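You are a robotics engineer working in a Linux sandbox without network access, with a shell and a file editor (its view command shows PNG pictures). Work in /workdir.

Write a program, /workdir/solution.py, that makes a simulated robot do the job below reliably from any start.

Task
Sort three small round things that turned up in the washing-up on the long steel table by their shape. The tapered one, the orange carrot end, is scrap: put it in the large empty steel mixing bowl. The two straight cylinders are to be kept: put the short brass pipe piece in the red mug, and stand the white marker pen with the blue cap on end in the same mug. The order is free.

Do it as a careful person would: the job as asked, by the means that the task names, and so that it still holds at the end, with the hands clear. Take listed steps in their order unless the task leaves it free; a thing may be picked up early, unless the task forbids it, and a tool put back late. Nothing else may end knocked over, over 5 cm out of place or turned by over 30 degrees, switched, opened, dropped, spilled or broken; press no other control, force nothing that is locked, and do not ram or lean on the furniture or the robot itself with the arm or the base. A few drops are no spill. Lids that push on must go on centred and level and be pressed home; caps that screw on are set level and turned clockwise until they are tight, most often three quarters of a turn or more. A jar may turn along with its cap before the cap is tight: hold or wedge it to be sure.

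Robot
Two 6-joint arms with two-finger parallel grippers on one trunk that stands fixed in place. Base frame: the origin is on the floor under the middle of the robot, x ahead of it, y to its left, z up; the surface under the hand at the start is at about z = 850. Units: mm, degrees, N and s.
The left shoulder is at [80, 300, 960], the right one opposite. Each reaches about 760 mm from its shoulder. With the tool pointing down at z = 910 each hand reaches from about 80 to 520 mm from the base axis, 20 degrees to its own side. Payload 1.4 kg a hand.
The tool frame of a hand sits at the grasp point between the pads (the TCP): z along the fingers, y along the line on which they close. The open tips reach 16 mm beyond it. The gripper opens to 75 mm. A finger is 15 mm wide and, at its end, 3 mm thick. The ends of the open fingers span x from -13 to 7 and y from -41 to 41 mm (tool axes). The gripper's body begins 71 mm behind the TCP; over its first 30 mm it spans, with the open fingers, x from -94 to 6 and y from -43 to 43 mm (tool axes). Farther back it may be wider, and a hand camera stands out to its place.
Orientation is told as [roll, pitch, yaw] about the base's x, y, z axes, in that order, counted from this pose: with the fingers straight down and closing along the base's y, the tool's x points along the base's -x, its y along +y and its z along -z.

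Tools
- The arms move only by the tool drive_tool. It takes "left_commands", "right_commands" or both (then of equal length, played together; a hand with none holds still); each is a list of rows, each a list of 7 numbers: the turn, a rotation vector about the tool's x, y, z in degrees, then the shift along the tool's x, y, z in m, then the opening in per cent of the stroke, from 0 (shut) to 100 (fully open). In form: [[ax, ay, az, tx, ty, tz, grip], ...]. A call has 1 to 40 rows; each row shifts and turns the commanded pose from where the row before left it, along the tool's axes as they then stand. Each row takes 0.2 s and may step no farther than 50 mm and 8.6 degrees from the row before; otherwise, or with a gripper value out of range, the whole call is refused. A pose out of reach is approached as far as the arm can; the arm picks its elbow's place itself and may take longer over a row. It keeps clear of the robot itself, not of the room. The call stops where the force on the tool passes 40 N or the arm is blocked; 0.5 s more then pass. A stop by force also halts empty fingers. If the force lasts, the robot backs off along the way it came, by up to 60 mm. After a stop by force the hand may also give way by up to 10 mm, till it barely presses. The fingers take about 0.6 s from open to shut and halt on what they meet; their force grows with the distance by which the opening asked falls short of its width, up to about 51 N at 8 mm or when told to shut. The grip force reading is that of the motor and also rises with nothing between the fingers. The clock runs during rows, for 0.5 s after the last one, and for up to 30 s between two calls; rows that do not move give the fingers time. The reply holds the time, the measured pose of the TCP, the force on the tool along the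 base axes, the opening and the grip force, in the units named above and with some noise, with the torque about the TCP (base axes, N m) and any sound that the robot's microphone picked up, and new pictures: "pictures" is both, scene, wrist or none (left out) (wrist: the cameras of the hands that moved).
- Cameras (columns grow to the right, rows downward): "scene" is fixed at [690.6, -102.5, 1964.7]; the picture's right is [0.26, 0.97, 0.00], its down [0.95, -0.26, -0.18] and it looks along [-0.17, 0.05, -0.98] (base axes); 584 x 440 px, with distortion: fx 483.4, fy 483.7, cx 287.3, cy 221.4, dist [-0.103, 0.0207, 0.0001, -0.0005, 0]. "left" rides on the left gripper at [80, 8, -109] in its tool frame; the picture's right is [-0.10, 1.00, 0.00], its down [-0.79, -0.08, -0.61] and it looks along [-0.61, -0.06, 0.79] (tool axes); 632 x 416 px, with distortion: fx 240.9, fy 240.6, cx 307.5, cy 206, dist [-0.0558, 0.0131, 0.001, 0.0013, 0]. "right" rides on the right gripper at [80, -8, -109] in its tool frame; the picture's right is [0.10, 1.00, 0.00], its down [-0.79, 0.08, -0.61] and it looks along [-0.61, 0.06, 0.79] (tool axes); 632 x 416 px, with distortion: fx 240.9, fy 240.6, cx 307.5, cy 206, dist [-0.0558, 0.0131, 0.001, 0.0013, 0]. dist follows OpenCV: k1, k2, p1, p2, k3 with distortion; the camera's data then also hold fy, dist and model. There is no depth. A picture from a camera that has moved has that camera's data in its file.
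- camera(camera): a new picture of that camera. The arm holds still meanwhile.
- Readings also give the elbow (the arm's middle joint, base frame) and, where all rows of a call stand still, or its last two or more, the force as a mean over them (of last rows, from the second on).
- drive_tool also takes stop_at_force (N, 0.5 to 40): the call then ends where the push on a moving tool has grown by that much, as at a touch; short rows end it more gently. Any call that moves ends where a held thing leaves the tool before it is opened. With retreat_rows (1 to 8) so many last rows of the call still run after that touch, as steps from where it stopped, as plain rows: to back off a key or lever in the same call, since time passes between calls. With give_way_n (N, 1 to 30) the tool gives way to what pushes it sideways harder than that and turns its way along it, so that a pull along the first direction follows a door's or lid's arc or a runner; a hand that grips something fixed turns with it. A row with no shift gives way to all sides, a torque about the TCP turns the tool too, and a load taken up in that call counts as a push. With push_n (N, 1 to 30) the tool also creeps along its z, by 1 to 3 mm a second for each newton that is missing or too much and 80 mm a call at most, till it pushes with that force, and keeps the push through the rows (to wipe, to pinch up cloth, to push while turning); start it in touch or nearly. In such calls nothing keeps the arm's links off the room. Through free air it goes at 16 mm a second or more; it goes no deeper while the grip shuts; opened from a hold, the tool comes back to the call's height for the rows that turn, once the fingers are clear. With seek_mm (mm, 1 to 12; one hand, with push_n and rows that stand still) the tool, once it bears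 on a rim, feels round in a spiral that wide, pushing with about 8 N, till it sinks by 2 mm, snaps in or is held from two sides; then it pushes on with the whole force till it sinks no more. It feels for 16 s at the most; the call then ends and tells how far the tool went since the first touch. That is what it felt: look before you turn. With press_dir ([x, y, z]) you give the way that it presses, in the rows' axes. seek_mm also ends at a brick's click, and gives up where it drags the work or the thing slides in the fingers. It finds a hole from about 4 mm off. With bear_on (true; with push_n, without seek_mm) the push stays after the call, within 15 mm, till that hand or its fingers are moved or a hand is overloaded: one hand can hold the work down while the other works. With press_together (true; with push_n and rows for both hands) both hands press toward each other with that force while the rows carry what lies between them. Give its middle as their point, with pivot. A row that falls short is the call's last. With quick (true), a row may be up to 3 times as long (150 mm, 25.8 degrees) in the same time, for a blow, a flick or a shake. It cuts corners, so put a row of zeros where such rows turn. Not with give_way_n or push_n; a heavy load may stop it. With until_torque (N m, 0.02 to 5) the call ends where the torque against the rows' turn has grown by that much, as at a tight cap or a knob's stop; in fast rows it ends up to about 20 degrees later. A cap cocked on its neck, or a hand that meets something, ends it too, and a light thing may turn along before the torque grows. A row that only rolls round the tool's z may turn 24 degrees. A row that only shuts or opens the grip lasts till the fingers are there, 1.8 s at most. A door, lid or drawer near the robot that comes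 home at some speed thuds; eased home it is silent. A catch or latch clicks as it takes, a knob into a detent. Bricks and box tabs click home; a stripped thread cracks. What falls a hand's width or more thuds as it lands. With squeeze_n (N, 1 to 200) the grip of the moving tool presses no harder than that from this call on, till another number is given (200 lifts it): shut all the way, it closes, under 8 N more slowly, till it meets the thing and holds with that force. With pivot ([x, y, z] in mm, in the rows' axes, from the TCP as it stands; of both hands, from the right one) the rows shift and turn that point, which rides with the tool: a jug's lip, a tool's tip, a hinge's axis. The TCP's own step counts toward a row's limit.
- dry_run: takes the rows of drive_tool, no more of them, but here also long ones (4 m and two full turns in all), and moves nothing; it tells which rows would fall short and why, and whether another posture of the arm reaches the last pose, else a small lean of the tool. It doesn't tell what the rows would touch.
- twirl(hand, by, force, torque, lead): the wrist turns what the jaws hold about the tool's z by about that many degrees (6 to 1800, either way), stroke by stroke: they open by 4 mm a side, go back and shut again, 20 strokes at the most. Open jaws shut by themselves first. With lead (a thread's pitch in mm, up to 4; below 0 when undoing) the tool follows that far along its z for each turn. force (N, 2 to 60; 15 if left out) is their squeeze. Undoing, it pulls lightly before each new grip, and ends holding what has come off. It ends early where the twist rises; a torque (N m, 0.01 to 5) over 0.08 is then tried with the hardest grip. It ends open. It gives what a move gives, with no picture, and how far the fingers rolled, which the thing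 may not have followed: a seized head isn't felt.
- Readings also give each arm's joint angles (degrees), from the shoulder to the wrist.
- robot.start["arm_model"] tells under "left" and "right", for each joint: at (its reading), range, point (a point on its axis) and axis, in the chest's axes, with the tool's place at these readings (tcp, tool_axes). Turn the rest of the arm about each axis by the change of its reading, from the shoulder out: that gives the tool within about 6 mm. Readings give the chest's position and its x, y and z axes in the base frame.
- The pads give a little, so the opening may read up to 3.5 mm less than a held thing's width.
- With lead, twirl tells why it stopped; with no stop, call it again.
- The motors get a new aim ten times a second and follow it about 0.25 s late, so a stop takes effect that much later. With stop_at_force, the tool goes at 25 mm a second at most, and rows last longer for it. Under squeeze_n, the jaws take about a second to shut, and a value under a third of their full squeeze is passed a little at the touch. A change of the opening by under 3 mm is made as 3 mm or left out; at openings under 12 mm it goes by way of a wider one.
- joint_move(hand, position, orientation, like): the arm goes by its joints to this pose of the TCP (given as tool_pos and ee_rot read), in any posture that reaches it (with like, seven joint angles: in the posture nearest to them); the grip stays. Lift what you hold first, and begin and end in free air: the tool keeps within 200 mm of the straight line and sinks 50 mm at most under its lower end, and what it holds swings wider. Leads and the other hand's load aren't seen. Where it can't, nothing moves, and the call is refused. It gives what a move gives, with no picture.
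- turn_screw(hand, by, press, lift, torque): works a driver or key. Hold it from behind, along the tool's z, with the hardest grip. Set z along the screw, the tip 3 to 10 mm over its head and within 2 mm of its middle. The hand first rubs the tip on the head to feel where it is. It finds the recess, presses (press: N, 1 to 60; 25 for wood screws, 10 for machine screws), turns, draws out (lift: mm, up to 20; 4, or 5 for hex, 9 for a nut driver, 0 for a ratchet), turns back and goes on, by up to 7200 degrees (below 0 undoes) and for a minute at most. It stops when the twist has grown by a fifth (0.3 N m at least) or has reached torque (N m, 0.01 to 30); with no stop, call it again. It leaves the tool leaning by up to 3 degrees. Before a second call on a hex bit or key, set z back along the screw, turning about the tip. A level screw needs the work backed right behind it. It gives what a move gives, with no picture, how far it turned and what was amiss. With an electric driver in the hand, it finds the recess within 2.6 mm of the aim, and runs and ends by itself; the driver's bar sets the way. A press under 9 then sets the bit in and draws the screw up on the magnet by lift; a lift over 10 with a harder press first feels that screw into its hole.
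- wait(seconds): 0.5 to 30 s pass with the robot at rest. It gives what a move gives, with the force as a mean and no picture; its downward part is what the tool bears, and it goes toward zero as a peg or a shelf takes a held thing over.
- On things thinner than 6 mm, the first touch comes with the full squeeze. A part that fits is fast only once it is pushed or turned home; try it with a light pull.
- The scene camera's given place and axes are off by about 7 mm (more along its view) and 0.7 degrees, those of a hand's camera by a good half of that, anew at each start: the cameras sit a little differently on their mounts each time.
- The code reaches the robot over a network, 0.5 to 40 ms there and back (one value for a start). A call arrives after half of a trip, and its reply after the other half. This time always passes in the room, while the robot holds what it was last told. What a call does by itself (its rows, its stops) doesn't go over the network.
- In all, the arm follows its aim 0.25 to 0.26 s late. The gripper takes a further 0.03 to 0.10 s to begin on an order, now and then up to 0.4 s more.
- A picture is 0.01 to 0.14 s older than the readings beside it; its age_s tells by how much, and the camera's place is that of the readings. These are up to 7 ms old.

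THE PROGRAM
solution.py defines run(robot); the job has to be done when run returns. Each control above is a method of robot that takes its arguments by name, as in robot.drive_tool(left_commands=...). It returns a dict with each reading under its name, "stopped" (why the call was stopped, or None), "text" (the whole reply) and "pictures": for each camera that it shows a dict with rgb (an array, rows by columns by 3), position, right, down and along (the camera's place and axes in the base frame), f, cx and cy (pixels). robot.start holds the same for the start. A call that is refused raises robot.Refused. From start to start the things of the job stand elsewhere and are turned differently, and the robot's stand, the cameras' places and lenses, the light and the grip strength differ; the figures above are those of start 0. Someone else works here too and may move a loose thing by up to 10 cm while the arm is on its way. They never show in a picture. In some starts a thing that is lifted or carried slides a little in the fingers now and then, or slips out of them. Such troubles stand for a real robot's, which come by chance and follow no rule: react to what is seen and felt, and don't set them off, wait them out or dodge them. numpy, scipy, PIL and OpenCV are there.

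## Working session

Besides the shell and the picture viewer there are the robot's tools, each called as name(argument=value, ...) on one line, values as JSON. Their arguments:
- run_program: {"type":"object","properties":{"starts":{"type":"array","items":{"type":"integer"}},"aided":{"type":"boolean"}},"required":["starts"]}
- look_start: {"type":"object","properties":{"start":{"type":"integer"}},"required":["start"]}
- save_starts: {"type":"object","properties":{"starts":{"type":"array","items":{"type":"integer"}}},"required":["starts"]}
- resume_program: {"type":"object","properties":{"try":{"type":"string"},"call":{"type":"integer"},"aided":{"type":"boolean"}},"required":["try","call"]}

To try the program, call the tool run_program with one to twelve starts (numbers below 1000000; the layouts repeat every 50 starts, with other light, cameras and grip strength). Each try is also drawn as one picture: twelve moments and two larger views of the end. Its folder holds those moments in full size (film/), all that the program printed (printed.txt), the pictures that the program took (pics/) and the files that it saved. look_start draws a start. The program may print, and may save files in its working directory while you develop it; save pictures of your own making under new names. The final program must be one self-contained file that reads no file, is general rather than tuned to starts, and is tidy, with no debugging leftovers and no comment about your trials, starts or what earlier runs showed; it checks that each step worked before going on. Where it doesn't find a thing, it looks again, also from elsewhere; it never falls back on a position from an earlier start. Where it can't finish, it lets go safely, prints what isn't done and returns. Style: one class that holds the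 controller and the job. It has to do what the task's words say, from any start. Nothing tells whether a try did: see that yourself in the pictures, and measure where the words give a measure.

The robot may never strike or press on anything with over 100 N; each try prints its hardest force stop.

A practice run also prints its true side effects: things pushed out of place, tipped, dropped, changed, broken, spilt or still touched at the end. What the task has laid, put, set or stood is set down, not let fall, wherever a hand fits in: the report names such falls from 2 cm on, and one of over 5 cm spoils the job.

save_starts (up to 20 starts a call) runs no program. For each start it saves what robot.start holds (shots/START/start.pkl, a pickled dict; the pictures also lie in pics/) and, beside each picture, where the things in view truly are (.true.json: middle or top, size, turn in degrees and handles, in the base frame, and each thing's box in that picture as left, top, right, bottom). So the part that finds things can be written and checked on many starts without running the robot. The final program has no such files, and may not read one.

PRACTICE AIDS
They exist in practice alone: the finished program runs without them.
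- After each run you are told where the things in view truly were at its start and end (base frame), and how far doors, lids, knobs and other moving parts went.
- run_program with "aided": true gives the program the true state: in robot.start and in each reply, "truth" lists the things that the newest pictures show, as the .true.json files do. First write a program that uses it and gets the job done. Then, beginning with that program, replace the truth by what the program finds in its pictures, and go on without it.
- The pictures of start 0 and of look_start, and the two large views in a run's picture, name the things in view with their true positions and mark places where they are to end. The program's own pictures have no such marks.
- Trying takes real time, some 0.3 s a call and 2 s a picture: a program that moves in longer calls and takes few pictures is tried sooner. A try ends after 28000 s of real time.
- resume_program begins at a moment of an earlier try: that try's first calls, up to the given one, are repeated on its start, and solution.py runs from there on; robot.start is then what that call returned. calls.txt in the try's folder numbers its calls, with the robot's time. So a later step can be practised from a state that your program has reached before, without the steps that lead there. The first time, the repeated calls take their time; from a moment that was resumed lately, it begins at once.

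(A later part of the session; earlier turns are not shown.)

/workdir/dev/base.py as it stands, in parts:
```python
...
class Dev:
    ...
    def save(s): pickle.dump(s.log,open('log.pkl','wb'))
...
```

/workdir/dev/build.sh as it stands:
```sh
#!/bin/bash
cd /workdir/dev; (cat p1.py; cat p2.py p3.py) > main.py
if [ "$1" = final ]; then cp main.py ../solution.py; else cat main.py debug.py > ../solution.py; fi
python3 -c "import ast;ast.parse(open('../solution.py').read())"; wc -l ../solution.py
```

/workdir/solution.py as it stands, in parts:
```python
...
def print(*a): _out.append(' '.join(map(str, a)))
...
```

```bash
cd /workdir/dev; sed -n 1,380p p3.py
```

```text
    # ------------------------------------------------------------ planning

    def obstacles(self):
        """Distance functions of the room and of what stands in it."""
        def surroundings(points):
            x, y = points[..., 0] - self.front, points[..., 1]
            return np.minimum(FREE_DEPTH - 8.0 - x, np.maximum(20.0 - x, np.minimum(550.0 - y, y - self.bowl[1] + 160)))

        def cylinder(centre, axis, half_length, radius):
            return lambda points: cylinder_gap(points, centre, axis, half_length, radius)

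        gaps = {"table": lambda points: points[..., 2] - TABLE, "surroundings": surroundings,
                "bowl": partial(wall_gap, middle=self.bowl, profile=BOWL_WALL)}
        gaps.update({name: cylinder(*self.pose(name), HALF_LENGTH[name], RADIUS[name]) for name in self.pitch})
        if "mug" in self.pitch:
            middle = self.pose("mug")[0]
            gaps["mug"] = partial(wall_gap, middle=middle, profile=MUG_WALL)
            gaps["handle"] = cylinder(middle + 57.0 * heading(self.handle) + 3.0 * UP, UP, 33.0, 17.0)
            if "pen" in self.in_mug:
                gaps["pen"] = cylinder(middle + 72.0 * UP, UP, 24.0, 58.0)
        return gaps

    def clearance(self, hand, joints, model, load, skip=(), close=()):
        """The least gap round a hand and its load at each row of joint readings.

        Gaps to obstacles that the fingers have to come close to count threefold. The load may then all but touch.
        """
        points, radii = self.body(hand, joints, np.vstack([load, model]))
        position, axes = self.true_pose(OTHER[hand])
        least = (np.linalg.norm(points - position - axes @ HAND_MIDDLE, axis=-1) - radii).min(-1) - HAND_RADIUS
        for key, distance in self.obstacles().items():
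            if key not in skip:
                gaps = distance(points) - radii
                own, loaded = gaps[..., len(load):], gaps[..., :len(load)].min(-1, initial=np.inf)
                if key in close:
                    own = own * np.where(radii[len(load):] > 0, 1.0, 3.0)
                    loaded = np.inf if key == "table" else SAFE + 10 * (loaded + 1)
                elif close:
                    loaded = SAFE + 2 * loaded
                least = np.minimum(least, np.minimum(own.min(-1), loaded))
        return least

    def rate(self, joints, clearance):
        """How good poses are, from their clearance and from how near the joints come to their limits."""
        margins = joint_margins(joints)
        score = np.minimum(clearance, ROOMY) - 0.4 * np.maximum(14.0 - margins, 0.0).sum(-1)
        return np.where((margins.min(-1) > 0) & (clearance >= SAFE - min(self.setbacks, 4)), score, -np.inf)

    def noise(self, count):
        """Random costs that grow with the setbacks, so that a plan that failed isn't simply made again."""
        return min(self.setbacks, 4) * self.random.normal(size=count)

    def choose(self, hand, positions, axes, costs, approaches, **shapes):
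        """The best of these tool poses together with its straight way in, or None if none will do."""
        joints = self.joints_for(hand, positions, axes)
        costs = costs + self.noise(len(positions))
        bounds, scores = self.rate(joints, ROOMY) - costs, np.full(len(joints), -np.inf)
        queue = np.argsort(-bounds)[:np.isfinite(bounds).sum()]
        for count in (8, 24, 72):
            while len(queue) and bounds[queue[0]] > scores.max():
                batch, queue = queue[:100], queue[100:]
                scores[batch] = self.rate(joints[batch], self.clearance(hand, joints[batch], **shapes)) - costs[batch]
            best = np.argsort(-scores)[:min(np.isfinite(scores).sum(), count)]
            if not len(best):
                break
            ways, at_end = approaches(positions[best], axes[best]), scores[best, None]
            line = positions[best, None, None] + ways[:, :, None] * np.linspace(0.2, 1.0, 5)[:, None]
            path = self.joints_for(hand, line, np.broadcast_to(axes[best, None, None], line.shape + (3,)))
            along = self.rate(path, self.clearance(hand, path, **shapes)) - costs[best, None, None]
            total = (np.minimum(along.min(-1), at_end) + at_end) / 2 - 0.3 * np.arange(len(ways[0]))
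            first, second = np.unravel_index(np.argmax(total), total.shape)
            if np.isfinite(total[first, second]):
                index, way = best[first], ways[first, second]
                return {"score": total[first, second], "hand": hand, "index": index, "position": positions[index],
                        "axes": axes[index], "way": way, "via": 0.4 * way}
            scores[best] = -np.inf
        return None

    def plan_set_down(self, hand, name, centre, axis, goal):
        """Where to let go of a thing held like this: in the mug, in the bowl, or at a place on the table.

        The pipe piece goes to one side of the mug, and the pen slides down the wall at the other side.
        """
        spot = goal if isinstance(goal, tuple) else None
        axis = axis * np.sign(axis @ centre + 1e-9)
        load = load_model(name, centre, axis)
        model = hand_model(np.ptp(load[:, 1]) + (-2.5 if name == "pipe" else 9.0))
        if spot:
            middle, floor, tilts = np.array(spot[:2]), TABLE, np.arange(-36.0, 71.0, 2.0)
        elif goal == "bowl":
            middle, floor, tilts = self.bowl, BOWL_FLOOR, np.arange(-36.0, 71.0, 6.0)
        else:
            middle, floor, tilts = self.pose("mug")[0][:2], MUG_FLOOR, np.arange(-24.0, 91.0, 4.0)
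        options = []
        for tilt in tilts:
            axes = tool_axes(0.0, tilt)
            lean = np.degrees(np.arccos(min(abs(axes[2] @ axis), 1.0)))
            lift = (floor - (load[:, :3] @ axes[2]).min()) * UP - axes @ centre * [1, 1, 0]
            if spot and abs(lean - (0.0 if spot[3] else 90.0)) < (4.0 if spot[3] else 6.0):
                options.append((tilt, lift, abs(lean - (0.0 if spot[3] else 90.0))))
            elif goal == "bowl":
                options += [(tilt, lift + offset, 0.15 * min(lean, 90 - lean) + 0.05 * np.linalg.norm(offset))
                            for offset in grid([-50, 0, 50], [0], [0])]
            elif goal == "mug" and name == "pen" and lean <= 21 and axes[2] @ centre < -25:
                options += [(tilt, lift + (offset - HALF_LENGTH[name] * axes @ axis) * [1, 1, 0], 0.15 * lean)
                            for offset in 22.0 * heading(np.arange(0.0, 360.0, 30.0))]
            elif goal == "mug" and name == "pipe" and tilt % 8 == 0:
                shape = np.vstack([load, model])
                ahead, _, fall = deepest_in_mug(np.column_stack([shape[:, :3] @ axes.T, shape[:, 3]]), axes @ centre)
                lift[2] = MUG_FLOOR - (shape[:, :3] @ axes[2]).min()
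                fall += lift[2] + (load[:, :3] @ axes[2]).min() - MUG_FLOOR
                if fall < 46:
                    options.append((tilt, lift + [ahead, 0.0, fall], 0.6 * fall + 0.3 * min(lean, 30.0)))
        if not options:
            return None
        index, azimuths = grid(np.arange(len(options)), AZIMUTHS).T
        tilts, offsets, costs = (np.array(column)[index.astype(int)] for column in zip(*options))
        positions = np.r_[middle, 0.0] + (turn(azimuths[:, None] * UP) @ offsets[..., None])[..., 0]
        axes = tool_axes(azimuths, tilts)
        foot = centre + HALF_LENGTH[name] * axis
        if spot and not spot[3]:
            costs = np.where(np.abs(axes @ axis @ heading(spot[2])) > 0.985, costs, np.inf)
        if goal == "mug" and "pipe" in self.in_mug:
            for point, room, weight in ((foot, 36.0, 1.0), (foot - 40.0 * axis, 24.0, 0.4)):
                apart = np.linalg.norm((positions + axes @ point)[:, :2] - middle - self.in_mug["pipe"], axis=1)
                costs = costs + weight * np.maximum(room - apart, 0.0)

        def approaches(positions, axes):
            if name == "pen" and goal == "mug":
                return (105.0 * UP + (np.r_[middle, 0.0] - positions - axes @ foot) * [1, 1, 0])[:, None]
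            slants = np.array([0.4, 1.0, 0.0] if goal == "mug" else [0.0, 0.4, 1.0])
            return (125.0 if goal == "bowl" else 70.0) * unit(UP - slants[:, None] * axes[:, None, :, 2])

        plan = self.choose(hand, positions, axes, costs, approaches, model=model, load=load, skip=(name,),
                           close=("table", "mug") if goal == "mug" else ("table",))
        if plan and name == "pen" and goal == "mug":
            to_wall = -3.0 * unit(plan["way"] * [1, 1, 0])
            plan.update(position=plan["position"] + to_wall, way=plan["way"] - to_wall, via=52.0 * UP)
        return plan and dict(plan, anchor=None if spot else goal)

    def plan_grasp(self, hand, name, goal, pose=None, worth=None):
        """The best grasp of a thing with which it can also be set down at the goal."""
        middle, axis = pose or self.pose(name)
        upright, worth, plans = abs(axis[2]) > 0.5, worth or self.worth(hand, name, goal), []
        for shift, yaw, room, cost, angles in grasp_styles(name, axis, goal == "mug"):
            azimuth, skew, roll = angles.T
            along = UP if upright else heading(azimuth + yaw)
            swing_room = [0.0, 0.0, 0.0, 0.3 * abs(skew).max() * (name == "pen")]
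            for tilt in np.arange(-36.0, 67.0, 6.0):
                centre, held_axis = hold = make_hold(name, upright, tilt, shift, yaw)
                load, axes = load_model(name, *hold), tool_axes(azimuth + skew, np.full(len(angles), tilt), roll)
                width, positions = np.ptp(load[:, 1]), middle + shift * along - axes @ (centre + shift * held_axis)
                costs = cost + 0.2 * abs(skew) + 0.25 * abs(roll) + 0.08 * abs(tilt - 20)
                plan = self.choose(hand, positions, axes, costs, ways_in, model=hand_model(width + room),
                                   load=load + swing_room, skip=(name,), close=("table",))
                if plan:
                    plans.append(dict(plan, anchor=name, goal=goal, hold=hold, width=width, opening=width + room,
                                      score=plan["score"] + worth(upright, tilt, shift, yaw)))
        return best_of(plans)

    def exposure(self, centres):
        """How far a load that fell from here might bounce beyond where it can be picked up again."""
        scatter = 30.0 + 0.6 * (centres[..., 2] - TABLE)
        return np.maximum(np.abs(centres[..., 0] - self.front - LANE) + scatter - LANE, 0.0)

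    def plan_lift(self, hand, way_in):
        """The way up for a thing just gripped: low and away from the table's edge where there is room for that."""
        position, axes = self.true_pose(hand)
        ways = np.vstack([way_in, 55.0 * unit(grid([0.0, 0.4, 0.8], [-0.6, 0.0, 0.6], [1.0])),
                          55.0 * unit(grid([1.0], [-0.8, 0.0, 0.8], [0.35, 0.65]))])
        steps = ways[:, None] * np.linspace(0.2, 1.0, 5)[:, None]
        joints = self.joints_for(hand, position + steps, np.broadcast_to(axes, steps.shape + (3,)))
        along = self.rate(joints, self.clearance(hand, joints, hand_model(self.opening(hand)), self.load(hand),
                                                 close=("table",)))
        centres = self.held_pose()[0] + steps
        risk = self.exposure(centres).mean(1) + self.exposure(centres[:, -1] * [1, 1, 0] + (TABLE + 100) * UP)
        return position + ways[np.argmax(along.mean(1) - 0.3 * risk + 0.1 * ways[:, 2])], axes

    def worth(self, hand, name, goal):
        """A function that tells how well the thing can be set down at the goal from a given kind of hold."""
        @cache
        def score(*kind):
            plan = self.plan_set_down(hand, name, *make_hold(name, *kind), goal)
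            return plan["score"] if plan else -np.inf
        return score

    def room_around(self, name, points):
        """How far a thing, given by points on it, is from whatever else stands on the table."""
        return np.min([gap(points).min(-1) for key, gap in self.obstacles().items() if key not in (name, "table")], 0)

    def free_spots(self, hand, name, upright):
        """Places (x, y, yaw, pitch) on the table with room for a thing, the handiest for this hand first."""
        spots = grid(self.front + np.array([40.0, 60.0, 85.0, 110.0]), np.arange(-150.0, 451.0, 25.0),
                     [0.0] if upright else np.arange(-90.0, 90.0, 22.5), [90.0 if upright else 0.0])
        shape = load_model(name, np.zeros(3), UP if upright else heading(0.0))[:, :3]
        centres = np.column_stack([spots[:, :2], np.full(len(spots), TABLE - shape[:, 2].min())])
        points = centres[:, None] + shape @ np.swapaxes(turn(spots[:, 2:3] * UP), 1, 2)
        room, inland = self.room_around(name, points), points[..., 0].min(1) - self.front
        costs = (np.linalg.norm(centres - arm_base(hand), axis=1) - 2.0 * np.minimum(room, 70.0)
                 - 2.0 * np.minimum(inland, 45.0) + 10 * self.noise(len(spots)))
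        outside = np.linalg.norm(spots[:, :2] - self.bowl, axis=1) > BOWL_WALL[-1, 0]
        return [tuple(spots[i]) for i in np.argsort(costs) if room[i] > 15 and inland[i] > 5 and outside[i]]

    def plan_direct(self, name):
        return best_of(self.plan_grasp(hand, name, GOALS[name]) for hand in HANDS)

    def plan_relay(self, name):
        """A grasp for moving a thing to a place on the table from where it can be taken to its goal."""
        goal, upright = GOALS[name], bool(self.pitch[name])
        target = np.r_[self.bowl, TABLE] if goal == "bowl" else self.pose("mug")[0]
        plans = []
        for last in sorted(HANDS, key=lambda hand: np.linalg.norm(target - arm_base(hand))):
            worth = self.worth(last, name, goal)
            for spot in self.free_spots(last, name, upright)[:40]:
                if np.linalg.norm(spot[:2] - self.pose(name)[0][:2]) < 25:
                    continue
                onward = self.plan_grasp(last, name, goal, self.pose(name, spot[:3]), worth)
                for hand in HANDS if onward else ():
                    plan = self.plan_grasp(hand, name, spot)
                    if plan:
                        plans.append(dict(plan, score=plan["score"] + onward["score"]))
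                if len(plans) >= 4:
                    break
            if plans:
                break
        return best_of(plans)

    def plan_push(self, name):
        """A way for shut fingers to push a thing that can't be gripped where it is out into the open."""
        (middle, axis), model, plans = self.pose(name), hand_model(0.0), []
        shape = load_model(name, middle, axis)[:, :3]
        azimuth, tilt, roll, run_up = grid(AZIMUTHS[::2], range(-24, 61, 12), range(-36, 37, 12), range(7, 24, 4)).T
        axes = tool_axes(azimuth, tilt, roll)
        tips = (axes @ FINGER_TIP) * [1, 1, 0] + ((model[:40, :3] @ axes[:, 2].T).min(0) - 3.0)[:, None] * UP
        for direction in heading(np.arange(0.0, 360.0, 30.0)):
            swept = shape + np.linspace(0.0, PUSH, 6)[:, None, None] * direction
            room, slant = self.room_around(name, swept), abs(direction @ axis)
            if room.min() < room[0] - 2 or room[-1] < room[0] + 15 or swept[-1, :, 0].min() < self.front + 35:
                continue
            flank = 1 / max(slant / HALF_LENGTH[name], np.sqrt(1 - slant ** 2) / RADIUS[name])
            positions = np.r_[middle[:2], TABLE] - (flank + run_up[:, None]) * direction - tips
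            strokes = (PUSH + run_up[:, None]) * direction
            for hand in HANDS:
                shapes = {"model": model, "load": self.load(hand), "close": ("table", "surroundings", name)}
                ends = self.joints_for(hand, positions + strokes, axes)
                at_end = self.rate(ends, ROOMY)
                ends = ends[np.isfinite(at_end)]
                at_end[np.isfinite(at_end)] = self.rate(ends, self.clearance(hand, ends, skip=(name,), **shapes))
                costs = 0.5 * run_up + 10 * slant * (name == "pen") - 0.3 * min(room[-1], 70.0) - at_end
                plan = self.choose(hand, positions, axes, costs, ways_in, **shapes)
                if plan:
                    plans.append(dict(plan, anchor=name, stroke=strokes[plan["index"]]))
        return best_of(plans)

    def rate_routes(self, hand, routes):
        """The cost of each route, given by its corners' joint readings, and whether it keeps clear."""
        model, load = hand_model(self.opening(hand)), self.load(hand)
        lines = [resample(route, 0.5) for route in routes]
        lengths = np.array([len(line) for line in lines]) / 2
        steps = int(np.clip(np.median(lengths) / 2.5, 10, 60))
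        samples = np.array([line[np.linspace(0, len(line) - 1, steps).astype(int)] for line in lines])
        (places, axes), ends = self.true_pose(hand, samples), routes[0, [0, -1]]
        from_ends = np.linalg.norm(places[:, :, None] - self.true_pose(hand, ends)[0], axis=-1)
        wanted = np.minimum((self.clearance(hand, ends, model, load) - 2 + 0.3 * from_ends).min(-1), TRAVEL_CLEARANCE)
        clearance = self.clearance(hand, samples, model, load)
        lack = np.maximum(wanted - clearance, 0.0)
        costs = (12 * lack.max(1) + 30 * lack.mean(1) + lengths
                 + 0.2 * np.linalg.norm(np.diff(places, axis=1), axis=-1).sum(1))
        if len(load):
            centres = places + axes @ self.held["centre"]
            risk = self.exposure(centres)
            costs += 2.0 * risk.mean(1) + risk.max(1) + 0.2 * centres[..., 2].max(1)
        return costs, (clearance >= np.minimum(wanted, SAFE)).all(1)

    def plan_route(self, hand, goal):
        """Joint readings along a way to the goal's that keeps clear and carries a load low over the table."""
        start, count = self.joints(hand), 70
        shares = self.random.uniform([0.0, 0.55], [0.45, 1.0], (count, 2))
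        places, axes = self.true_pose(hand, start + shares[..., None] * (goal - start))
        size = np.linspace(0.0, 1.0, count)[:, None, None]
        places = places + size * self.random.uniform([-130, -60, -10], [70, 60, 200], (count, 2, 3))
        tilts = size * self.random.uniform(-10, 50, (count, 2, 1)) * [0, -1, 0]
        vias = self.joints_for(hand, places, axes @ turn(tilts.reshape(-1, 3)).reshape(count, 2, 3, 3))
        for spread in (12.0, 8.0, 5.0, 0.0):
            routes = np.array([[start, *pair, goal] for pair in np.clip(vias, JOINT_LOW, JOINT_HIGH)])
            costs, clear = self.rate_routes(hand, routes)
            best = np.argmin(costs)
            vias = routes[best, 1:3] + spread * size[::2] * self.random.normal(size=(count // 2, 2, 6))
        if not clear[best]:
            raise RuntimeError(f"no clear way for the {hand} arm")
        return np.vstack([resample(routes[best, i:i + 2], 2.5)[1:] for i in range(3)])

    def load(self, hand):
        if self.held and self.held["hand"] == hand:
            return load_model(self.held["name"], self.held["centre"], self.held["axis"])
        return np.zeros((0, 4))

    # ------------------------------------------------------------ moving

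    def call(self, hand, control, /, **arguments):
        """Use one of the robot's controls. After a stop or a refusal, go on from where the hand is."""
        try:
            self.reading = control(**arguments)
            trouble = self.reading["stopped"]
        except self.robot.Refused as refusal:
            trouble = f"refused: {refusal}"
        if trouble:
            self.command[hand], self.bias[hand] = self.read_pose(hand), np.zeros(6)
            raise RuntimeError(f"a move of the {hand} arm ended early ({trouble})")

    def drive(self, hand, rows, **options):
        for first in range(0, len(rows), 40):
            self.call(hand, self.robot.drive_tool, **{hand + "_commands": rows[first:first + 40]}, **options)

    def set_opening(self, hand, opening, **options):
        self.grip[hand] = float(np.clip(100 * opening / STROKE, 0, 100))
        self.drive(hand, [[0.0] * 6 + [self.grip[hand]]] * 3, **options)

    def follow(self, hand, path):
        """Drive through these joint readings.

        Each joint is led by what its friction holds it back, and the command is offset by the bias:
        a shift and a turn, learnt from where the arm comes to rest.
        """
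        start = here = self.joints(hand)
        (position, axes), bias, lead, rows = self.command[hand], self.bias[hand], np.zeros(6), []
        for joints in path:
            moving = np.abs(joints - here) > 0.08
            lead, here = np.where(moving, np.sign(joints - here) * FRICTION_LAG, lead), np.where(moving, joints, here)
            aim, aim_axes = forward(hand, joints + lead)
            step, rotation = aim + bias[:3] - position, axes.T @ turn_between(axes, turn(bias[3:]) @ aim_axes)
            parts = int(max(np.linalg.norm(step) / 35, np.linalg.norm(rotation) / 6)) + 1
            for _ in range(parts):
                rows.append([*(rotation / parts).tolist(), *(axes.T @ step / parts / 1000).tolist(), self.grip[hand]])
                position, axes = position + step / parts, axes @ turn(rotation / parts)
        self.command[hand] = position, axes
        self.drive(hand, rows + [[0.0] * 6 + [self.grip[hand]]])
        reached = self.joints(hand)
        trail = np.clip(path[-1] + lead - reached, -FRICTION_LAG, FRICTION_LAG)
        felt, felt_axes = forward(hand, reached + np.where((reached - start) * np.sign(lead) > 0.3, lead, trail))
        bias = bias + 0.6 * np.r_[aim - felt, turn_between(felt_axes, aim_axes)]
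        self.bias[hand] = np.clip(bias, -MOST_BIAS, MOST_BIAS)

    def settle(self, hand, position, axes, tolerance):
        """Correct the tool's place by the least joint motion. The tolerance widens with each try."""
        def error(joints):
            place, turned = self.true_pose(hand, joints)
            return np.r_[place - position, 2.0 * turn_between(axes, turned)]

        for tries in range(7):
            miss, slope = jacobian(error, self.joints(hand))
            if np.linalg.norm(miss[:3]) < tolerance + 0.6 * tries:
                return
            if tries == 6 or (tries >= 2 and np.linalg.norm(miss[:3]) > 11):
                raise RuntimeError(f"the {hand} hand is held up")
            self.follow(hand, [self.joints(hand) - np.linalg.solve(slope.T @ slope + np.eye(6), slope.T @ miss)])

    def glide(self, hand, position, axes, tolerance=None):
        """Move the tool straight to a pose in short stages; with a tolerance, check that it gets there."""
        start, start_axes = self.true_pose(hand)
        rotation = turn_between(start_axes, axes)
        stages = int(max(np.linalg.norm(position - start) / 20, np.linalg.norm(rotation) / 10)) + 1
        for share in np.arange(1, stages + 1) / stages:
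            aim = start + share * (position - start), turn(share * rotation) @ start_axes
            joints = np.clip(self.joints_for(hand, *aim), JOINT_LOW - [3, 3, 8, 3, 3, 3], JOINT_HIGH + 3)
            self.follow(hand, np.linspace(self.joints(hand), joints, 4)[1:])
            if tolerance:
                self.settle(hand, *aim, tolerance if share == 1 else max(tolerance, 6.5))

    def travel(self, hand, joints):
        self.withdraw(hand)
        if np.abs(joints - self.joints(hand)).max() > 2:
            self.follow(hand, self.plan_route(hand, np.clip(joints, JOINT_LOW - 3, JOINT_HIGH + 3)))

    def withdraw(self, hand):
        """Back out along the way that the hand came in."""
        if hand in self.way_out:
            self.glide(hand, *self.way_out[hand])
            del self.way_out[hand]
```

```bash
cd /workdir/dev; sed -n 381,720p p3.py; cat debug.py
```

```text
    def park(self, hand):
        """Take the arm aside. A joint move there also sets the commanded pose to a known one."""
        joints = PARKED * [SIDE[hand], 1, 1, 1, 1, 1]
        if np.abs(joints - self.joints(hand)).max() > 3:
            self.travel(hand, joints)
            position, axes = forward(hand, joints)
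            angles = Rotation.from_matrix(axes @ TOOL_DOWN).as_euler("xyz", degrees=True)
            self.call(hand, self.robot.joint_move, hand=hand, position=position.tolist(), orientation=angles.tolist())
            self.command[hand], self.bias[hand] = (position, axes), np.zeros(6)

    # ------------------------------------------------------------ the job

    def read_scene(self, view):
        """Find everything in a scene picture.

        A pipe piece that was let go inside the mug may be hidden there; it counts as in it unless it shows elsewhere.
        """
        self.scene, shown = view, {}
        self.bowl = self.find_bowl()
        if self.front_pixel is None:
            self.front_pixel = self.find_front()
        self.front = back_project(self.camera("scene", view), self.front_pixel, TABLE)[0, 0]
        self.forget(self.look("scene", ["mug"], view)[1])
        if "mug" in self.pitch:
            self.find_handle()
            shown = self.look_into_mug()
        if "pen" in shown and "pipe" in self.in_mug:
            shown.setdefault("pipe", self.in_mug["pipe"])
        self.forget(shown)
        seen, gone = self.look("scene", [name for name in GOALS if name not in shown], view)
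        self.forget(gone)
        if "pipe" in self.in_mug and "pipe" not in seen:
            shown.setdefault("pipe", self.in_mug["pipe"])
        self.in_mug = shown

    def survey(self):
        """Park the arms and look over the table."""
        for hand in HANDS:
            self.park(hand)
        self.read_scene(self.picture("scene"))

    def forget(self, names):
        for name in names:
            self.pitch.pop(name, None)

    def look_from(self, hand, target, names, direction, distances, heights, tilts):
        """Look for things around a place with a hand's camera, from the handiest of these poses."""
        back, height, tilt, aside = grid(distances, heights, tilts, [-20, -10, 0, 10, 20]).T
        positions = target * [1, 1, 0] - back[:, None] * heading(direction + aside) + height[:, None] * UP
        joints = self.joints_for(hand, positions, tool_axes(direction + aside, tilt))
        clearance = self.clearance(hand, joints, hand_model(STROKE), self.load(hand)) - TRAVEL_CLEARANCE
        costs = 0.03 * (back + height) + 0.1 * (tilt + abs(aside)) + self.noise(len(joints))
        scores = self.rate(joints, clearance) - costs
        if np.isfinite(scores.max()):
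            self.travel(hand, joints[np.argmax(scores)])
            self.look(hand, names)

    def look_closer(self, hand, target, names):
        direction = bearing(target - arm_base(hand))
        self.look_from(hand, target, names, direction, np.arange(110, 271, 40), [1030, 1060], [15, 25, 35])

    def watch_mug(self, hand):
        """Have an idle hand look at the mug from the side."""
        self.set_opening(hand, STROKE)
        self.look_from(hand, self.pose("mug")[0], ["mug"], -60.0 * SIDE[hand], [270, 310, 350], [1110], [50, 56])

    def watch_hold(self):
        """Measure from the side how the held thing stands to the mug. False if the mug doesn't show."""
        eye = OTHER[self.held["hand"]]
        view = self.picture(eye)
        if "mug" not in self.look(eye, ["mug"], view)[0]:
            return False
        self.measure_hold(eye, view)
        return True

    def missing(self):
        return [name for name in SHAPES if name not in self.pitch and name not in self.in_mug]

    def look_around(self):
        """Look along the table with the hands' cameras for what the scene camera doesn't show."""
        for hand, y in (("left", 120.0), ("right", -30.0), ("left", 340.0), ("right", self.bowl[1])):
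            if self.missing():
                self.set_opening(hand, STROKE)
                self.look_closer(hand, np.array([self.front + 110, y, TABLE]), self.missing())
                self.park(hand)

    def is_done(self, name):
        if GOALS[name] == "mug":
            return name in self.in_mug
        return name in self.pitch and np.linalg.norm(self.pose(name)[0][:2] - self.bowl) < BOWL_WALL[3, 0]

    def snapshot(self):
        """The two ends of each thing. Those of a held thing are in the tool frame."""
        poses = {name: self.pose(name) for name in self.pitch}
        if self.held:
            poses[self.held["name"]] = self.held["centre"], self.held["axis"]
        return dict({name: ends_of(name, *pose) for name, pose in poses.items()}, bowl=np.array([[*self.bowl, TABLE]]))

    def check_anchor(self, hand, anchor):
        """Look again at the thing that the hand is going for, with the scene camera if need be."""
        seen, gone = self.look(hand, [anchor] if anchor in SHAPES else [])
        self.check_hold()
        if self.held and (self.held["name"], anchor) == ("pen", "mug") and self.watch_hold():
            return
        if anchor == "bowl":
            self.scene = self.picture("scene")
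            bowl = self.find_bowl()
            if np.linalg.norm(bowl - self.bowl) > 20:
                self.bowl = bowl
        elif anchor and anchor not in seen:
            seen, lost = self.look("scene", [anchor])
            if anchor not in seen and (anchor in gone | lost or not self.held):
                raise RuntimeError(f"the {anchor} is not where it was")

    def approach(self, plan):
        """Go in to a planned pose in stages, looking on the way. False if the plan has to be made anew."""
        hand, anchor, axes, before = plan["hand"], plan["anchor"], plan["axes"], self.snapshot()
        self.travel(hand, self.joints_for(hand, plan["position"] + plan["way"], axes))
        position = plan["position"]
        stages = [(plan["way"], 8.0), (plan["via"], 2.5)] + ([] if self.held else [(np.zeros(3), 2.5)])
        for offset, tolerance in stages:
            self.way_out[hand] = (position + plan["way"], axes)
            self.glide(hand, position + offset, axes, tolerance)
            self.check_anchor(hand, anchor)
            moved = {name: ends - before.get(name, np.inf) for name, ends in self.snapshot().items()}
            changed = [name for name, shift in moved.items() if np.abs(shift).max() > 7]
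            if changed:
                far = [name for name in changed if np.abs(moved[name]).max() > 20]
                if far and not self.held:
                    raise RuntimeError(f"the {far[0]} has moved")
                if "mug" in far:
                    self.scene = self.picture("scene")
                    self.find_handle()
                return False
            position = plan["position"] + (moved[anchor].mean(0) if anchor else 0.0)
            if self.held:
                lower = np.argmin(before[self.held["name"]] @ axes[2])
                position = position - axes @ moved[self.held["name"]][lower]
        if self.held:
            self.lower(hand, position, axes, 2.0 if (self.held["name"], anchor) == ("pipe", "mug") else 6.0)
        else:
            self.settle(hand, position, axes, 1.5)
        return True

    def lower(self, hand, position, axes, tolerance):
        """Bring a held thing down to its place, then stop pressing, so that the hand stays put when it opens."""
        free_bias = self.bias[hand]
        self.glide(hand, position, axes, tolerance)
        self.bias[hand] = free_bias
        self.follow(hand, [self.joints(hand)])

    def check_hold(self):
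        if self.held and self.opening(self.held["hand"]) < LEAST_WIDTH[self.held["name"]]:
            name, self.held = self.held["name"], None
            raise RuntimeError(f"the {name} is not in the fingers")

    def pick(self, plan):
        hand, name, goal = plan["hand"], plan["anchor"], plan["goal"]
        for _ in range(5):
            self.withdraw(hand)
            self.set_opening(hand, plan["opening"])
            if self.approach(plan):
                break
            plan = self.plan_grasp(hand, name, goal)
            if not plan:
                raise RuntimeError(f"the {name} can't be taken where it is now")
        else:
            raise RuntimeError(f"the {name} doesn't stay in one place")
        self.set_opening(hand, 0.0, squeeze_n=SQUEEZE[name])
        if not LEAST_WIDTH[name] < self.opening(hand) < plan["width"] + 6:
            self.set_opening(hand, plan["opening"])
            raise RuntimeError(f"the fingers did not close on the {name}")
        centre, axis = plan["hold"]
        axis = axis * np.sign(self.pose(name)[1] @ plan["axes"] @ axis)
        self.held = {"hand": hand, "name": name, "goal": goal, "grasp": (centre, axis), "centre": centre, "axis": axis}
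        self.forget([name])
        self.way_out[hand] = self.plan_lift(hand, plan["way"])
        self.withdraw(hand)
        self.look(hand)
        self.check_hold()

    def push(self, plan):
        hand, axes, stroke = plan["hand"], plan["axes"], plan["stroke"]
        self.set_opening(hand, 0.0)
        if self.approach(plan):
            end = self.true_pose(hand)[0] + stroke
            self.glide(hand, end, axes, 6.0)
            self.way_out[hand] = (end - 0.4 * stroke + plan["way"], axes)
        self.withdraw(hand)

    def foot_in_mug(self):
        """Where the held pen's lower end is from the middle of the mug's floor; infinitely high if it's outside."""
        ends = ends_of("pen", *self.held_pose()) - np.r_[self.pose("mug")[0][:2], MUG_FLOOR]
        foot = ends[np.argmin(ends[:, 2])]
        return foot if np.linalg.norm(foot[:2]) < RADIUS["mug"] else np.full(3, np.inf)

    def put_down(self):
        """Set the held thing down at its goal or, failing that, on the table."""
        hand, name = self.held["hand"], self.held["name"]
        if (name, self.held["goal"]) == ("pen", "mug"):
            self.watch_mug(OTHER[hand])
        for _ in range(5):
            goals = [self.held["goal"]] if self.held["goal"] else []
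            for upright in [False] if name == "pen" else [True, False]:
                goals += self.free_spots(hand, name, upright)[:20]
            for goal in goals:
                plan = self.plan_set_down(hand, name, self.held["centre"], self.held["axis"], goal)
                if plan:
                    break
            else:
                raise RuntimeError(f"no place for the {name}")
            if self.approach(plan):
                if (name, goal) == ("pen", "mug") and self.watch_hold() and self.foot_in_mug()[2] > 8 + self.setbacks:
                    raise RuntimeError("the pen doesn't reach the mug's floor")
                self.release(goal == "mug")
                if goal == GOALS[name]:
                    self.setbacks = 0
                return
        raise RuntimeError(f"the {name} doesn't get to its place")

    def release(self, in_mug):
        hand, name = self.held["hand"], self.held["name"]
        (centre, axis), (position, axes) = self.held_pose(), self.true_pose(hand)
        self.held = None
        self.set_opening(hand, self.opening(hand) + (7.0 if name == "pipe" and in_mug else 16.0))
        if in_mug:
            self.in_mug[name] = (centre - self.pose("mug")[0])[:2]
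            if name == "pen":
                self.way_out[hand] = (position - 80.0 * axes[:, 2] + 15.0 * UP, axes)
        else:
            self.place_anew(name, np.r_[centre[:2], bearing(axis)], 90 * np.round(axis[2]))
        self.withdraw(hand)

    def next_plan(self):
        """A plan for one of the things that are left. The pen waits for the pipe piece, which needs the room."""
        names = [name for name in GOALS if name in self.pitch and not self.is_done(name)
                 and (GOALS[name] == "bowl" or "mug" in self.pitch)]
        if "pen" in names and not self.is_done("pipe") and self.setbacks < MOST_SETBACKS - 3:
            names.remove("pen")
        for planner in (self.plan_direct, self.plan_relay, self.plan_push):
            for name in names:
                plan = planner(name)
                if plan:
                    return plan
        raise RuntimeError("no way found to take what is left")

    def recover(self):
        """After a setback: back out, and look again at a held thing and at the mug that it is meant for.

        A pen that got stuck well above the mug's floor has met the pipe piece there.
        """
        with suppress(RuntimeError):
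            self.check_hold()
        if self.held and self.held["name"] == "pen" and "pipe" in self.in_mug and "mug" in self.pitch:
            foot = self.foot_in_mug()
            if 14 < foot[2] < 60:
                self.in_mug["pipe"] = foot[:2]
        for hand in HANDS:
            if not self.grip[hand] and not (self.held and self.held["hand"] == hand):
                self.set_opening(hand, 28.0)
            self.withdraw(hand)
        if self.held and self.held["goal"] == "mug":
            self.watch_mug(OTHER[self.held["hand"]])
            self.look("scene", ["mug"])
        self.check_hold()

    def get_ready(self):
        """Raise the hands, and tie each hand's camera to its fingers and to the things on the table.

        A hand beside the bowl first backs out from under the rim.
        """
        for hand in HANDS:
            position, axes = self.true_pose(hand)
            if position[2] < TABLE + 100:
                outward = np.r_[position[:2] - self.bowl, 0.0]
                if 0 < np.linalg.norm(outward) - BOWL_WALL[-1, 0] < 160:
                    position = position + 35.0 * unit(outward)
                    self.glide(hand, position, axes)
                self.glide(hand, position + [-20.0, 0.0, 130.0], turn([0.0, -25.0, 0.0]) @ axes)
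        self.survey()
        for hand, names in (("right", ["carrot", "mug"]), ("left", ["pipe", "mug"])):
            if hand not in self.mount:
                self.calibrate_mount(hand)
                known = [self.pose(name)[0] for name in names if name in self.pitch]
                self.look_closer(hand, np.mean(known or [[self.front + 110, 50.0, TABLE]], axis=0), names)
                self.park(hand)

    def give_up(self):
        """Set a held thing down, take the arms aside and tell what is left."""
        with suppress(RuntimeError):
            self.recover()
            if self.held:
                self.held["goal"] = None
                self.put_down()
        if self.held:
            hand = self.held["hand"]
            position, axes = self.way_out[hand] = self.true_pose(hand)
            height = (position + self.load(hand)[:, :3] @ axes.T)[:, 2].min() - TABLE
            with suppress(RuntimeError):
                self.lower(hand, position - height * UP, axes, 6.0)
            with suppress(RuntimeError):
                self.release(False)
        with suppress(RuntimeError):
            self.survey()
        for name in GOALS:
            if not self.is_done(name):
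                print(f"Not done: the {name} is not in the {GOALS[name]}.")

    def work(self):
        self.read_scene(make_view(self.reading["pictures"]["scene"]))
        for _ in range(MOST_ROUNDS):
            try:
                self.recover()
                if len(self.mount) < len(HANDS):
                    self.get_ready()
                if not self.held:
                    self.survey()
                    self.look_around()
                    if all(self.is_done(name) for name in GOALS):
                        return
                    plan = self.next_plan()
                    if "stroke" in plan:
                        self.push(plan)
                        continue
                    self.pick(plan)
                self.put_down()
            except RuntimeError as setback:
                print("Setback:", setback)
                self.setbacks += 1
                if self.setbacks == MOST_SETBACKS:
                    break
        self.give_up()


def run(robot):
    Sorter(robot).work()


# ==== debug wrapper
import pickle, time, traceback, builtins
_out = []
def print(*a): _out.append(' '.join(map(str, a)))
np.set_printoptions(precision=1, suppress=True, linewidth=200)
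_T = {}; _log = []
def _truth():
    o = {}
    for n, k in (('carrot end', 'carrot'), ('brass nipple', 'pipe'), ('mug', 'mug'), ('marker pen', 'pen')):
        if n in _T:
            t = _T[n]; c = np.array(t['centre'], float)
            o[k] = c - 17 * heading(float(t['yaw'])) if k == 'mug' else c
    return o
class _Rb:
    def __init__(s, r): s.r = r; s.start = r.start if 'scene' in (r.start.get('pictures') or {}) else dict(r.start, **{k: v for k, v in r.camera(camera='scene').items() if k in ('pictures', 'truth')}); s.Refused = r.Refused; s.n = 0; s.note('start', {}, s.start)
    def note(s, name, k, r):
        _log.append((name, k, r))
        if r.get('pictures'): _T.clear()
        for t in r.get('truth') or []: _T[t['name']] = t
    def __getattr__(s, name):
        def f(**k):
            r = getattr(s.r, name)(**k); s.n += 1; s.note(name, k, r); return r
        return f
def _wrap(name, after):
    old = getattr(Sorter, name)
    def f(self, *a, **k):
        t = time.process_time(); n0 = self.robot.n
        if name == 'look':
            pre = pickle.dumps({key: v for key, v in self.__dict__.items() if key not in ('robot', 'scene', 'reading')})
        r = old(self, *a, **k)
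        if name == 'look': _log.append(('look', dict(pre=pre, eye=a[0], wanted=list(a[1]) if len(a) > 1 else []), {}))
        after(self, r, a, k, time.process_time() - t, self.robot.n - n0); return r
    setattr(Sorter, name, f)
def _look(S, r, a, k, dt, n):
    T = _truth(); s = f"[{S.robot.n}] t={S.reading['time']:.0f} look {a[0]} gone={sorted(r[1])}"
    for m in sorted(r[0]): s += f" {m}{'' if S.pitch[m] or m=='pen' else '(LYING)'}" + (f"{(S.pose(m)[0]-T[m])[:2]}" if m in T else f"@{S.pose(m)[0][:2]}")
    if S.held:
        m = S.held['name']; s += f" | held c={S.held['centre']} ax={100*S.held['axis']} op={S.opening(S.held['hand'])}" + (f" err={S.held_pose()[0]-T[m]} true={T[m]}" if m in T else '')
    print(s + f" ({dt:.1f}s)")
def _desc(S, p):
    if not p: return 'None'
    z = p['axes'][:, 2]; y = p['axes'][:, 1]
    return f"{p['hand']} {p['anchor']}->{np.array(p['goal']) if 'goal' in p else ''} sc={p['score']:.1f} p={p['position']} az={bearing(y)-90:.0f} tilt={np.degrees(np.arctan2(z@heading(bearing(y)-90),-z[2])):.0f} way={p['way']} q={S.joints_for(p['hand'],p['position'],p['axes']).round()} op={p.get('opening')} yaw={p['hold'][1][1] if 'hold' in p else 0:.1f} stroke={p.get('stroke')}"
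_wrap('look', _look)
def _mh(S, r, a, k, dt, n):
    T = _truth(); m = S.held['name']
    if a[0] == S.held['hand']: return
    c, ax = S.held_pose(); ax = ax * np.sign(ax[2])
    print(f"    SIDE c={S.held['centre']} ax={100*S.held['axis']} foot={c-66.5*ax-S.pose('mug')[0]+[0,0,39]}" + (f" relerr={c-S.pose('mug')[0]-T[m]+T['mug']}" if m in T and 'mug' in T else '') + f" ({dt:.1f}s)")
_wrap('measure_hold', _mh)
_wrap('next_plan', lambda S, r, a, k, dt, n: print(f"[{S.robot.n}] PLAN ({dt:.1f}s)"))
_wrap('look_into_mug', lambda S, r, a, k, dt, n: print('    mug masses', r, 'true', (_truth()['pipe']-_truth()['mug']) if {'pipe','mug'} <= set(_truth()) else ''))
_wrap('settle', lambda S, r, a, k, dt, n: (n>1 or a[3]<2.1) and print(f"    settle tol={a[3]} n={n} bias={S.bias[a[0]][:3]} miss={S.true_pose(a[0])[0]-a[1]} rot={turn_between(a[2],S.true_pose(a[0])[1])}"))
_wrap('plan_route', lambda S, r, a, k, dt, n: print(f"    route {a[0]} n={len(r)} clear={S.clearance(a[0], r, hand_model(S.opening(a[0])), S.load(a[0]))[::max(1,len(r)//10)].round()} ({dt:.1f}s)"))
_wrap('calibrate_mount', lambda S, r, a, k, dt, n: print('mount', a[0], S.mount[a[0]]['position'] - CAMERA_IN_TOOL[a[0]]))
_wrap('set_opening', lambda S, r, a, k, dt, n: print(f"[{S.robot.n}] opening {a[0]} {a[1]:.0f} -> {S.opening(a[0])} f={S.reading[a[0]+'_gripper_force']}"))
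_old_approach = Sorter.approach
def _approach(S, plan):
    print(f"[{S.robot.n}] APPROACH", _desc(S, plan)); r = _old_approach(S, plan); print('  ->', r); return r
Sorter.approach = _approach
_run = run
def run(robot):
    try: _run(_Rb(robot))
    except Exception:
        print(traceback.format_exc()); builtins.print('EXC', traceback.format_exc()[-300:])
    builtins.print([l for l in _out if l.startswith('Setback') or l.startswith('Not')])
    open('out.txt', 'w').write('\n'.join(_out) + '\n'); pickle.dump(_log, open('log.pkl', 'wb'))
```

```bash
cd /workdir/runs/021_start50; ls; ls pics | head -80; grep -n "" out.txt | cut -c1-260 | sed -n 25,100p
```

```text
calls.txt
film
film.png
log.pkl
out.txt
pics
printed.txt
solution.py
000_left.json
000_left.png
000_right.json
000_right.png
000_scene.json
000_scene.png
024_scene.json
024_scene.png
026_right.json
026_right.png
028_right.json
028_right.png
032_right.json
032_right.png
038_left.json
038_left.png
041_left.json
041_left.png
045_left.json
045_left.png
050_scene.json
050_scene.png
057_right.json
057_right.png
062_right.json
062_right.png
063_scene.json
063_scene.png
071_scene.json
071_scene.png
078_right.json
078_right.png
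081_right.json
081_right.png
088_scene.json
088_scene.png
094_left.json
094_left.png
097_left.json
097_left.png
100_left.json
100_left.png
113_scene.json
113_scene.png
119_left.json
119_left.png
123_left.json
123_left.png
126_left.json
126_left.png
133_left.json
133_left.png
138_left.json
138_left.png
142_left.json
142_left.png
159_scene.json
159_scene.png
166_right.json
166_right.png
170_right.json
170_right.png
173_right.json
173_right.png
179_right.json
179_right.png
182_right.json
182_right.png
183_scene.json
183_scene.png
188_right.json
188_right.png
189_scene.json
189_scene.png
206_scene.json
206_scene.png
211_left.json
211_left.png
216_left.json
216_left.png
25:[41] opening right 52 -> 51.9 f=0.0
26:[41] APPROACH right pipe->mug sc=5.1 p=[521.7  17.5 891.8] az=-6 tilt=54 way=[-38.6   4.1  52.2] q=[ 42.  42.  80.  18. -37.  37.] op=51.6 yaw=0.0 stroke=None
27:    route right n=65 clear=[70. 48. 36. 41. 62. 92. 87. 83. 87. 71. 45.] (0.5s)
28:[45] t=113 look right gone=[] carrot[3.7 0.9] mug[3. 2.] pen[-0.1  0.3] pipe[3.2 0.9] (1.0s)
29:[49] t=118 look right gone=['pipe'] carrot[3.5 0.7] mug[3.  1.5] pen[ 0.1 -0. ] (0.8s)
30:[50] t=118 look scene gone=[] mug[3.  1.4] pen[ 0.2 -0.1] pipe[3.8 0.6] (0.4s)
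31:Setback: the pipe has moved
32:    route right n=70 clear=[ 57.  35.  73.  70.  91. 108.  59.  56.  35.  52.] (0.5s)
33:[56] t=139 look scene gone=[] carrot[3.7 0.5] mug[3.  1.4] pen[ 0.1 -0.2] pipe[3.5 0.9] (0.3s)
34:    mug masses {} true [-97.3 -50.7 -26. ]
35:[56] t=139 look scene gone=[] carrot[3.8 0.5] mug[3.  1.4] pen[ 0.1 -0.2] pipe[3.3 0.8] (0.6s)
36:[56] PLAN (1.1s)
37:[57] opening right 43 -> 42.9 f=0.0
38:[57] APPROACH right pipe->mug sc=-6.7 p=[545.3 -63.1 891.3] az=-6 tilt=56 way=[-37.9  15.7  50.4] q=[ 38.  45.  77.  22. -48.  18.] op=42.6 yaw=0.0 stroke=None
39:    route right n=76 clear=[ 75.  81. 104.  87.  56. 131. 121.  75.  76.  49.  29.] (0.6s)
40:[61] t=160 look right gone=[] carrot[3.8 0.8] mug[2.9 1.7] pen[-0.  -0.1] pipe[3.4 0.6] (0.9s)
41:[64] t=164 look right gone=[] carrot[4.  0.3] mug[2.9 1. ] pipe(LYING)[95.8 -8.7] (0.8s)
42:Setback: the pipe has moved
43:    route right n=78 clear=[ 29.  68. 118.  96.  87. 131.  36.  31.  41.  49.  59.  74.] (0.5s)
44:[70] t=186 look scene gone=[] carrot[4.1 0.2] mug[3. 1.] pen[ 0.1 -0.5] pipe[3.  0.8] (0.4s)
45:    mug masses {} true [-97.3 -50.7 -26. ]
46:[70] t=186 look scene gone=[] carrot[4.1 0.1] mug[3. 1.] pen[ 0.1 -0.6] pipe[3.  0.8] (0.5s)
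47:[70] PLAN (1.1s)
48:[71] opening left 43 -> 42.9 f=0.1
49:[71] APPROACH left pipe->mug sc=-4.5 p=[545.  -63.1 891.3] az=-6 tilt=56 way=[-37.9  15.7  50.4] q=[-37.  40.  88.  -5.  10. -41.] op=42.6 yaw=0.0 stroke=None
50:    route left n=43 clear=[ 67.  55.  81. 117. 155. 158. 138. 122. 103.  61.  47.] (0.4s)
51:[75] t=201 look left gone=[] carrot[3.9 1.3] mug[2.9 1.3] pen[0.2 0.1] pipe[3.1 1.1] (0.9s)
52:[78] t=204 look left gone=[] carrot[3.8 1.3] mug[3.1 1.2] pipe[3.1 1.1] (0.9s)
53:[81] t=208 look left gone=[] carrot[3.9 1.2] mug[3.1 1.2] pipe[3.1 1. ] (0.9s)
54:    settle tol=1.5 n=1 bias=[ 0.8 -0.4  0.4] miss=[-1.  -0.1  0.4] rot=[-0.1  0.2  0.2]
55:  -> True
56:[83] opening left 0 -> 0.0 f=11.4
57:[84] opening left 43 -> 42.9 f=0.1
58:Setback: the fingers did not close on the pipe
59:    route left n=42 clear=[ 34.  56.  95. 129. 141. 153. 166. 125.  86.  52.  67.] (0.4s)
60:[92] t=230 look scene gone=[] carrot[4.  1.1] mug[3.1 1.3] pen[ 0.4 -0. ] pipe[3.  1.5] (0.5s)
61:    mug masses {} true [-99.3 -69.7 -26. ]
62:[92] t=230 look scene gone=[] carrot[4. 1.] mug[3.1 1.3] pen[ 0.4 -0.1] pipe[3.1 1.4] (0.5s)
63:[92] PLAN (0.5s)
64:[93] opening left 43 -> 42.9 f=0.0
65:[93] APPROACH left pipe->mug sc=-14.0 p=[546.2 -78.9 891.2] az=-72 tilt=60 way=[-13.1  40.5  49.1] q=[-29.  48.  73.   7. -38.  21.] op=42.6 yaw=0.0 stroke=None
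66:    route left n=48 clear=[ 68.  47.  79. 113. 154. 146. 131. 126. 107.  68.  38.  22.] (0.4s)
67:[97] t=245 look left gone=[] carrot[3.7 0.9] mug[2.9 1.7] pipe[3.6 1.4] (0.8s)
68:[101] t=250 look left gone=[] carrot[3.7 0.8] pipe[3.4 1.3] (0.8s)
69:[104] t=253 look left gone=[] carrot[3.6 0.7] pipe[3.4 1.3] (0.7s)
70:    settle tol=1.5 n=0 bias=[-0.6 -0.4 -0.1] miss=[0.1 0.2 1.2] rot=[-0.2  0.  -0. ]
71:  -> True
72:[105] opening left 0 -> 21.6 f=44.8
73:[110] t=261 look left gone=[] carrot[3.8 0.5] mug[2.9 2.7] | held c=[16.5 -0.5 16.4] ax=[-86.6   0.1 -50. ] op=21.6 err=[3.5 1.7 0.6] true=[530. -48. 920.] (2.5s)
74:[110] APPROACH left mug-> sc=-6.5 p=[658.  -17.9 934.2] az=-24 tilt=56 way=[-16.7   7.4  67.6] q=[-28.  59.  42.  23.   1.  -6.] op=None yaw=0.0 stroke=None
75:    route left n=42 clear=[18. 21. 26. 35. 29. 53. 60. 50. 42. 33. 28.] (0.4s)
76:[114] t=275 look left gone=[] mug[3.2 1.9] | held c=[16.4 -0.6 16.1] ax=[-86.6   0.  -50. ] op=21.6 err=[ 2.8  1.5 -0.1] true=[639. -12. 970.] (0.6s)
77:[118] t=280 look left gone=[] mug[3.3 2.6] | held c=[16.1  1.8 16.4] ax=[-86.6  -0.1 -50. ] op=21.6 err=[ 4.9  4.3 -0.4] true=[652. -20. 940.] (0.5s)
78:    settle tol=2.0 n=3 bias=[ 2.3 -1.9  0.6] miss=[0.7 0.5 3. ] rot=[-0.1 -0.1 -0.1]
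79:  -> True
80:[125] opening left 29 -> 28.5 f=0.0
81:    route left n=57 clear=[ 36.  35.  37.  42.  52.  70.  95. 126. 107.  76.  45.  69.] (0.5s)
82:[133] t=307 look scene gone=[] carrot[3.8 0.4] mug[2.4 3.2] pen[-0.4  0.2] (0.2s)
83:    mug masses {'pipe': array([ 7.7, -2.1])} true [  3.5  -1.1 -19. ]
84:[133] t=307 look scene gone=[] carrot[3.8 0.4] mug[2.6 2.5] pen[-0.6  0.2] (0.3s)
85:[133] PLAN (1.7s)
86:[134] opening right 54 -> 54.0 f=0.0
87:[134] APPROACH right carrot->bowl sc=24.6 p=[498.6 -52.7 872.6] az=-216 tilt=-30 way=[-18.1  13.1  61. ] q=[  42.   48.   72.   56.  -30. -100.] op=53.574020683499924 yaw=-0.0 stroke=None
88:    route right n=98 clear=[ 72.  89.  85.  46.  57.  52. 103.  79.  47.  55.  45.] (0.5s)
89:[139] t=334 look right gone=[] carrot[ 3.7 -0.3] pen[-0.6  0.8] (0.5s)
90:[143] t=338 look right gone=[] carrot[ 4.1 -0.5] (0.5s)
91:[146] t=341 look right gone=[] carrot[ 4.4 -0.6] (0.5s)
92:    settle tol=1.5 n=0 bias=[ 0.2 -0.4 -0.6] miss=[-0.8 -0.9  0.3] rot=[-0.2  0.2  0.4]
93:  -> True
94:[147] opening right 0 -> 31.8 f=9.7
95:[151] t=348 look right gone=[] mug[3.6 0.7] | held c=[ 0.3 -0.3  3.1] ax=[ 50.1  -0.  -86.5] op=31.8 err=[4.8 1.9 1.9] true=[529. -54. 910.] (0.4s)
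96:[151] APPROACH right bowl-> sc=9.5 p=[ 562.9 -269.5  872.9] az=-240 tilt=-30 way=[  0.   0. 125.] q=[  16.   47.   73.   54.  -29. -102.] op=None yaw=0.0 stroke=None
97:    route right n=29 clear=[25. 30. 40. 51. 47. 34. 32. 41. 58. 77. 75. 68. 60. 58. 66.] (0.3s)
98:[154] t=357 look right gone=[] | held c=[ 0.4 -0.2  3. ] ax=[ 50.1  -0.1 -86.5] op=31.8 err=[6.2 3.9 2.4] true=[ 560. -274.  993.] (0.2s)
99:[160] t=363 look right gone=[] | held c=[ 0.5 -0.3  2.9] ax=[ 50.1   0.  -86.5] op=31.8 err=[5.7 4.6 0.7] true=[ 559. -275.  921.] (0.2s)
100:  -> True
```

```bash
cd /workdir/dev; ./build.sh final; python3 -m pyflakes ../solution.py 2>&1 | head; awk 'length>120{print FILENAME": "FNR": "length}' ../solution.py; python3 - <<'E'
import ast,re
src=open('/workdir/solution.py').read()
t=ast.parse(src)
names=set()
for n in t.body:
    if isinstance(n,ast.Assign):
        for x in n.targets:
            for y in ast.walk(x):
                if isinstance(y,ast.Name): names.add(y.id)
    elif isinstance(n,ast.FunctionDef): names.add(n.name)
    elif isinstance(n,ast.ClassDef):
        for m in n.body:
            if isinstance(m,ast.FunctionDef): names.add(m.name)
    elif isinstance(n,(ast.Import,ast.ImportFrom)):
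        for a in n.names: names.add(a.asname or a.name)
for n in sorted(names):
    c=len(re.findall(r'\b'+n+r'\b',src))
    if c<2: print(n,c)
for a in sorted(set(re.findall(r'self\.(\w+)',src))):
    c=len(re.findall(r'self\.'+a+r'\b',src))
    if c<2 and a not in names: print('attr',a,c)
E
./build.sh
```

```text
1598 ../solution.py
python3.13: No module named pyflakes
__init__ 1
run 1
1667 ../solution.py
```

```bash
cd /workdir/runs/021_start50; python3 - <<'E'
from PIL import Image
ims=[Image.open(f'pics/{n}.png').convert('RGB') for n in ('078_right','081_right','097_left','100_left')]
W=Image.new('RGB',(1264,832))
for i,m in enumerate(ims): W.paste(m,((i%2)*632,(i//2)*416))
W.save('/workdir/dev/m1.png')
E
sed -n 95,108p calls.txt | cut -c1-250
```

```text
95 243.9 s drive_tool
96 245.3 s drive_tool
97 245.3 s camera
98 247.5 s drive_tool
99 248.8 s drive_tool
100 249.7 s drive_tool
101 249.7 s camera
102 251.9 s drive_tool
103 253.2 s drive_tool
104 253.3 s camera
105 255.8 s drive_tool
106 257.1 s drive_tool
107 258.4 s drive_tool
108 259.8 s drive_tool
```

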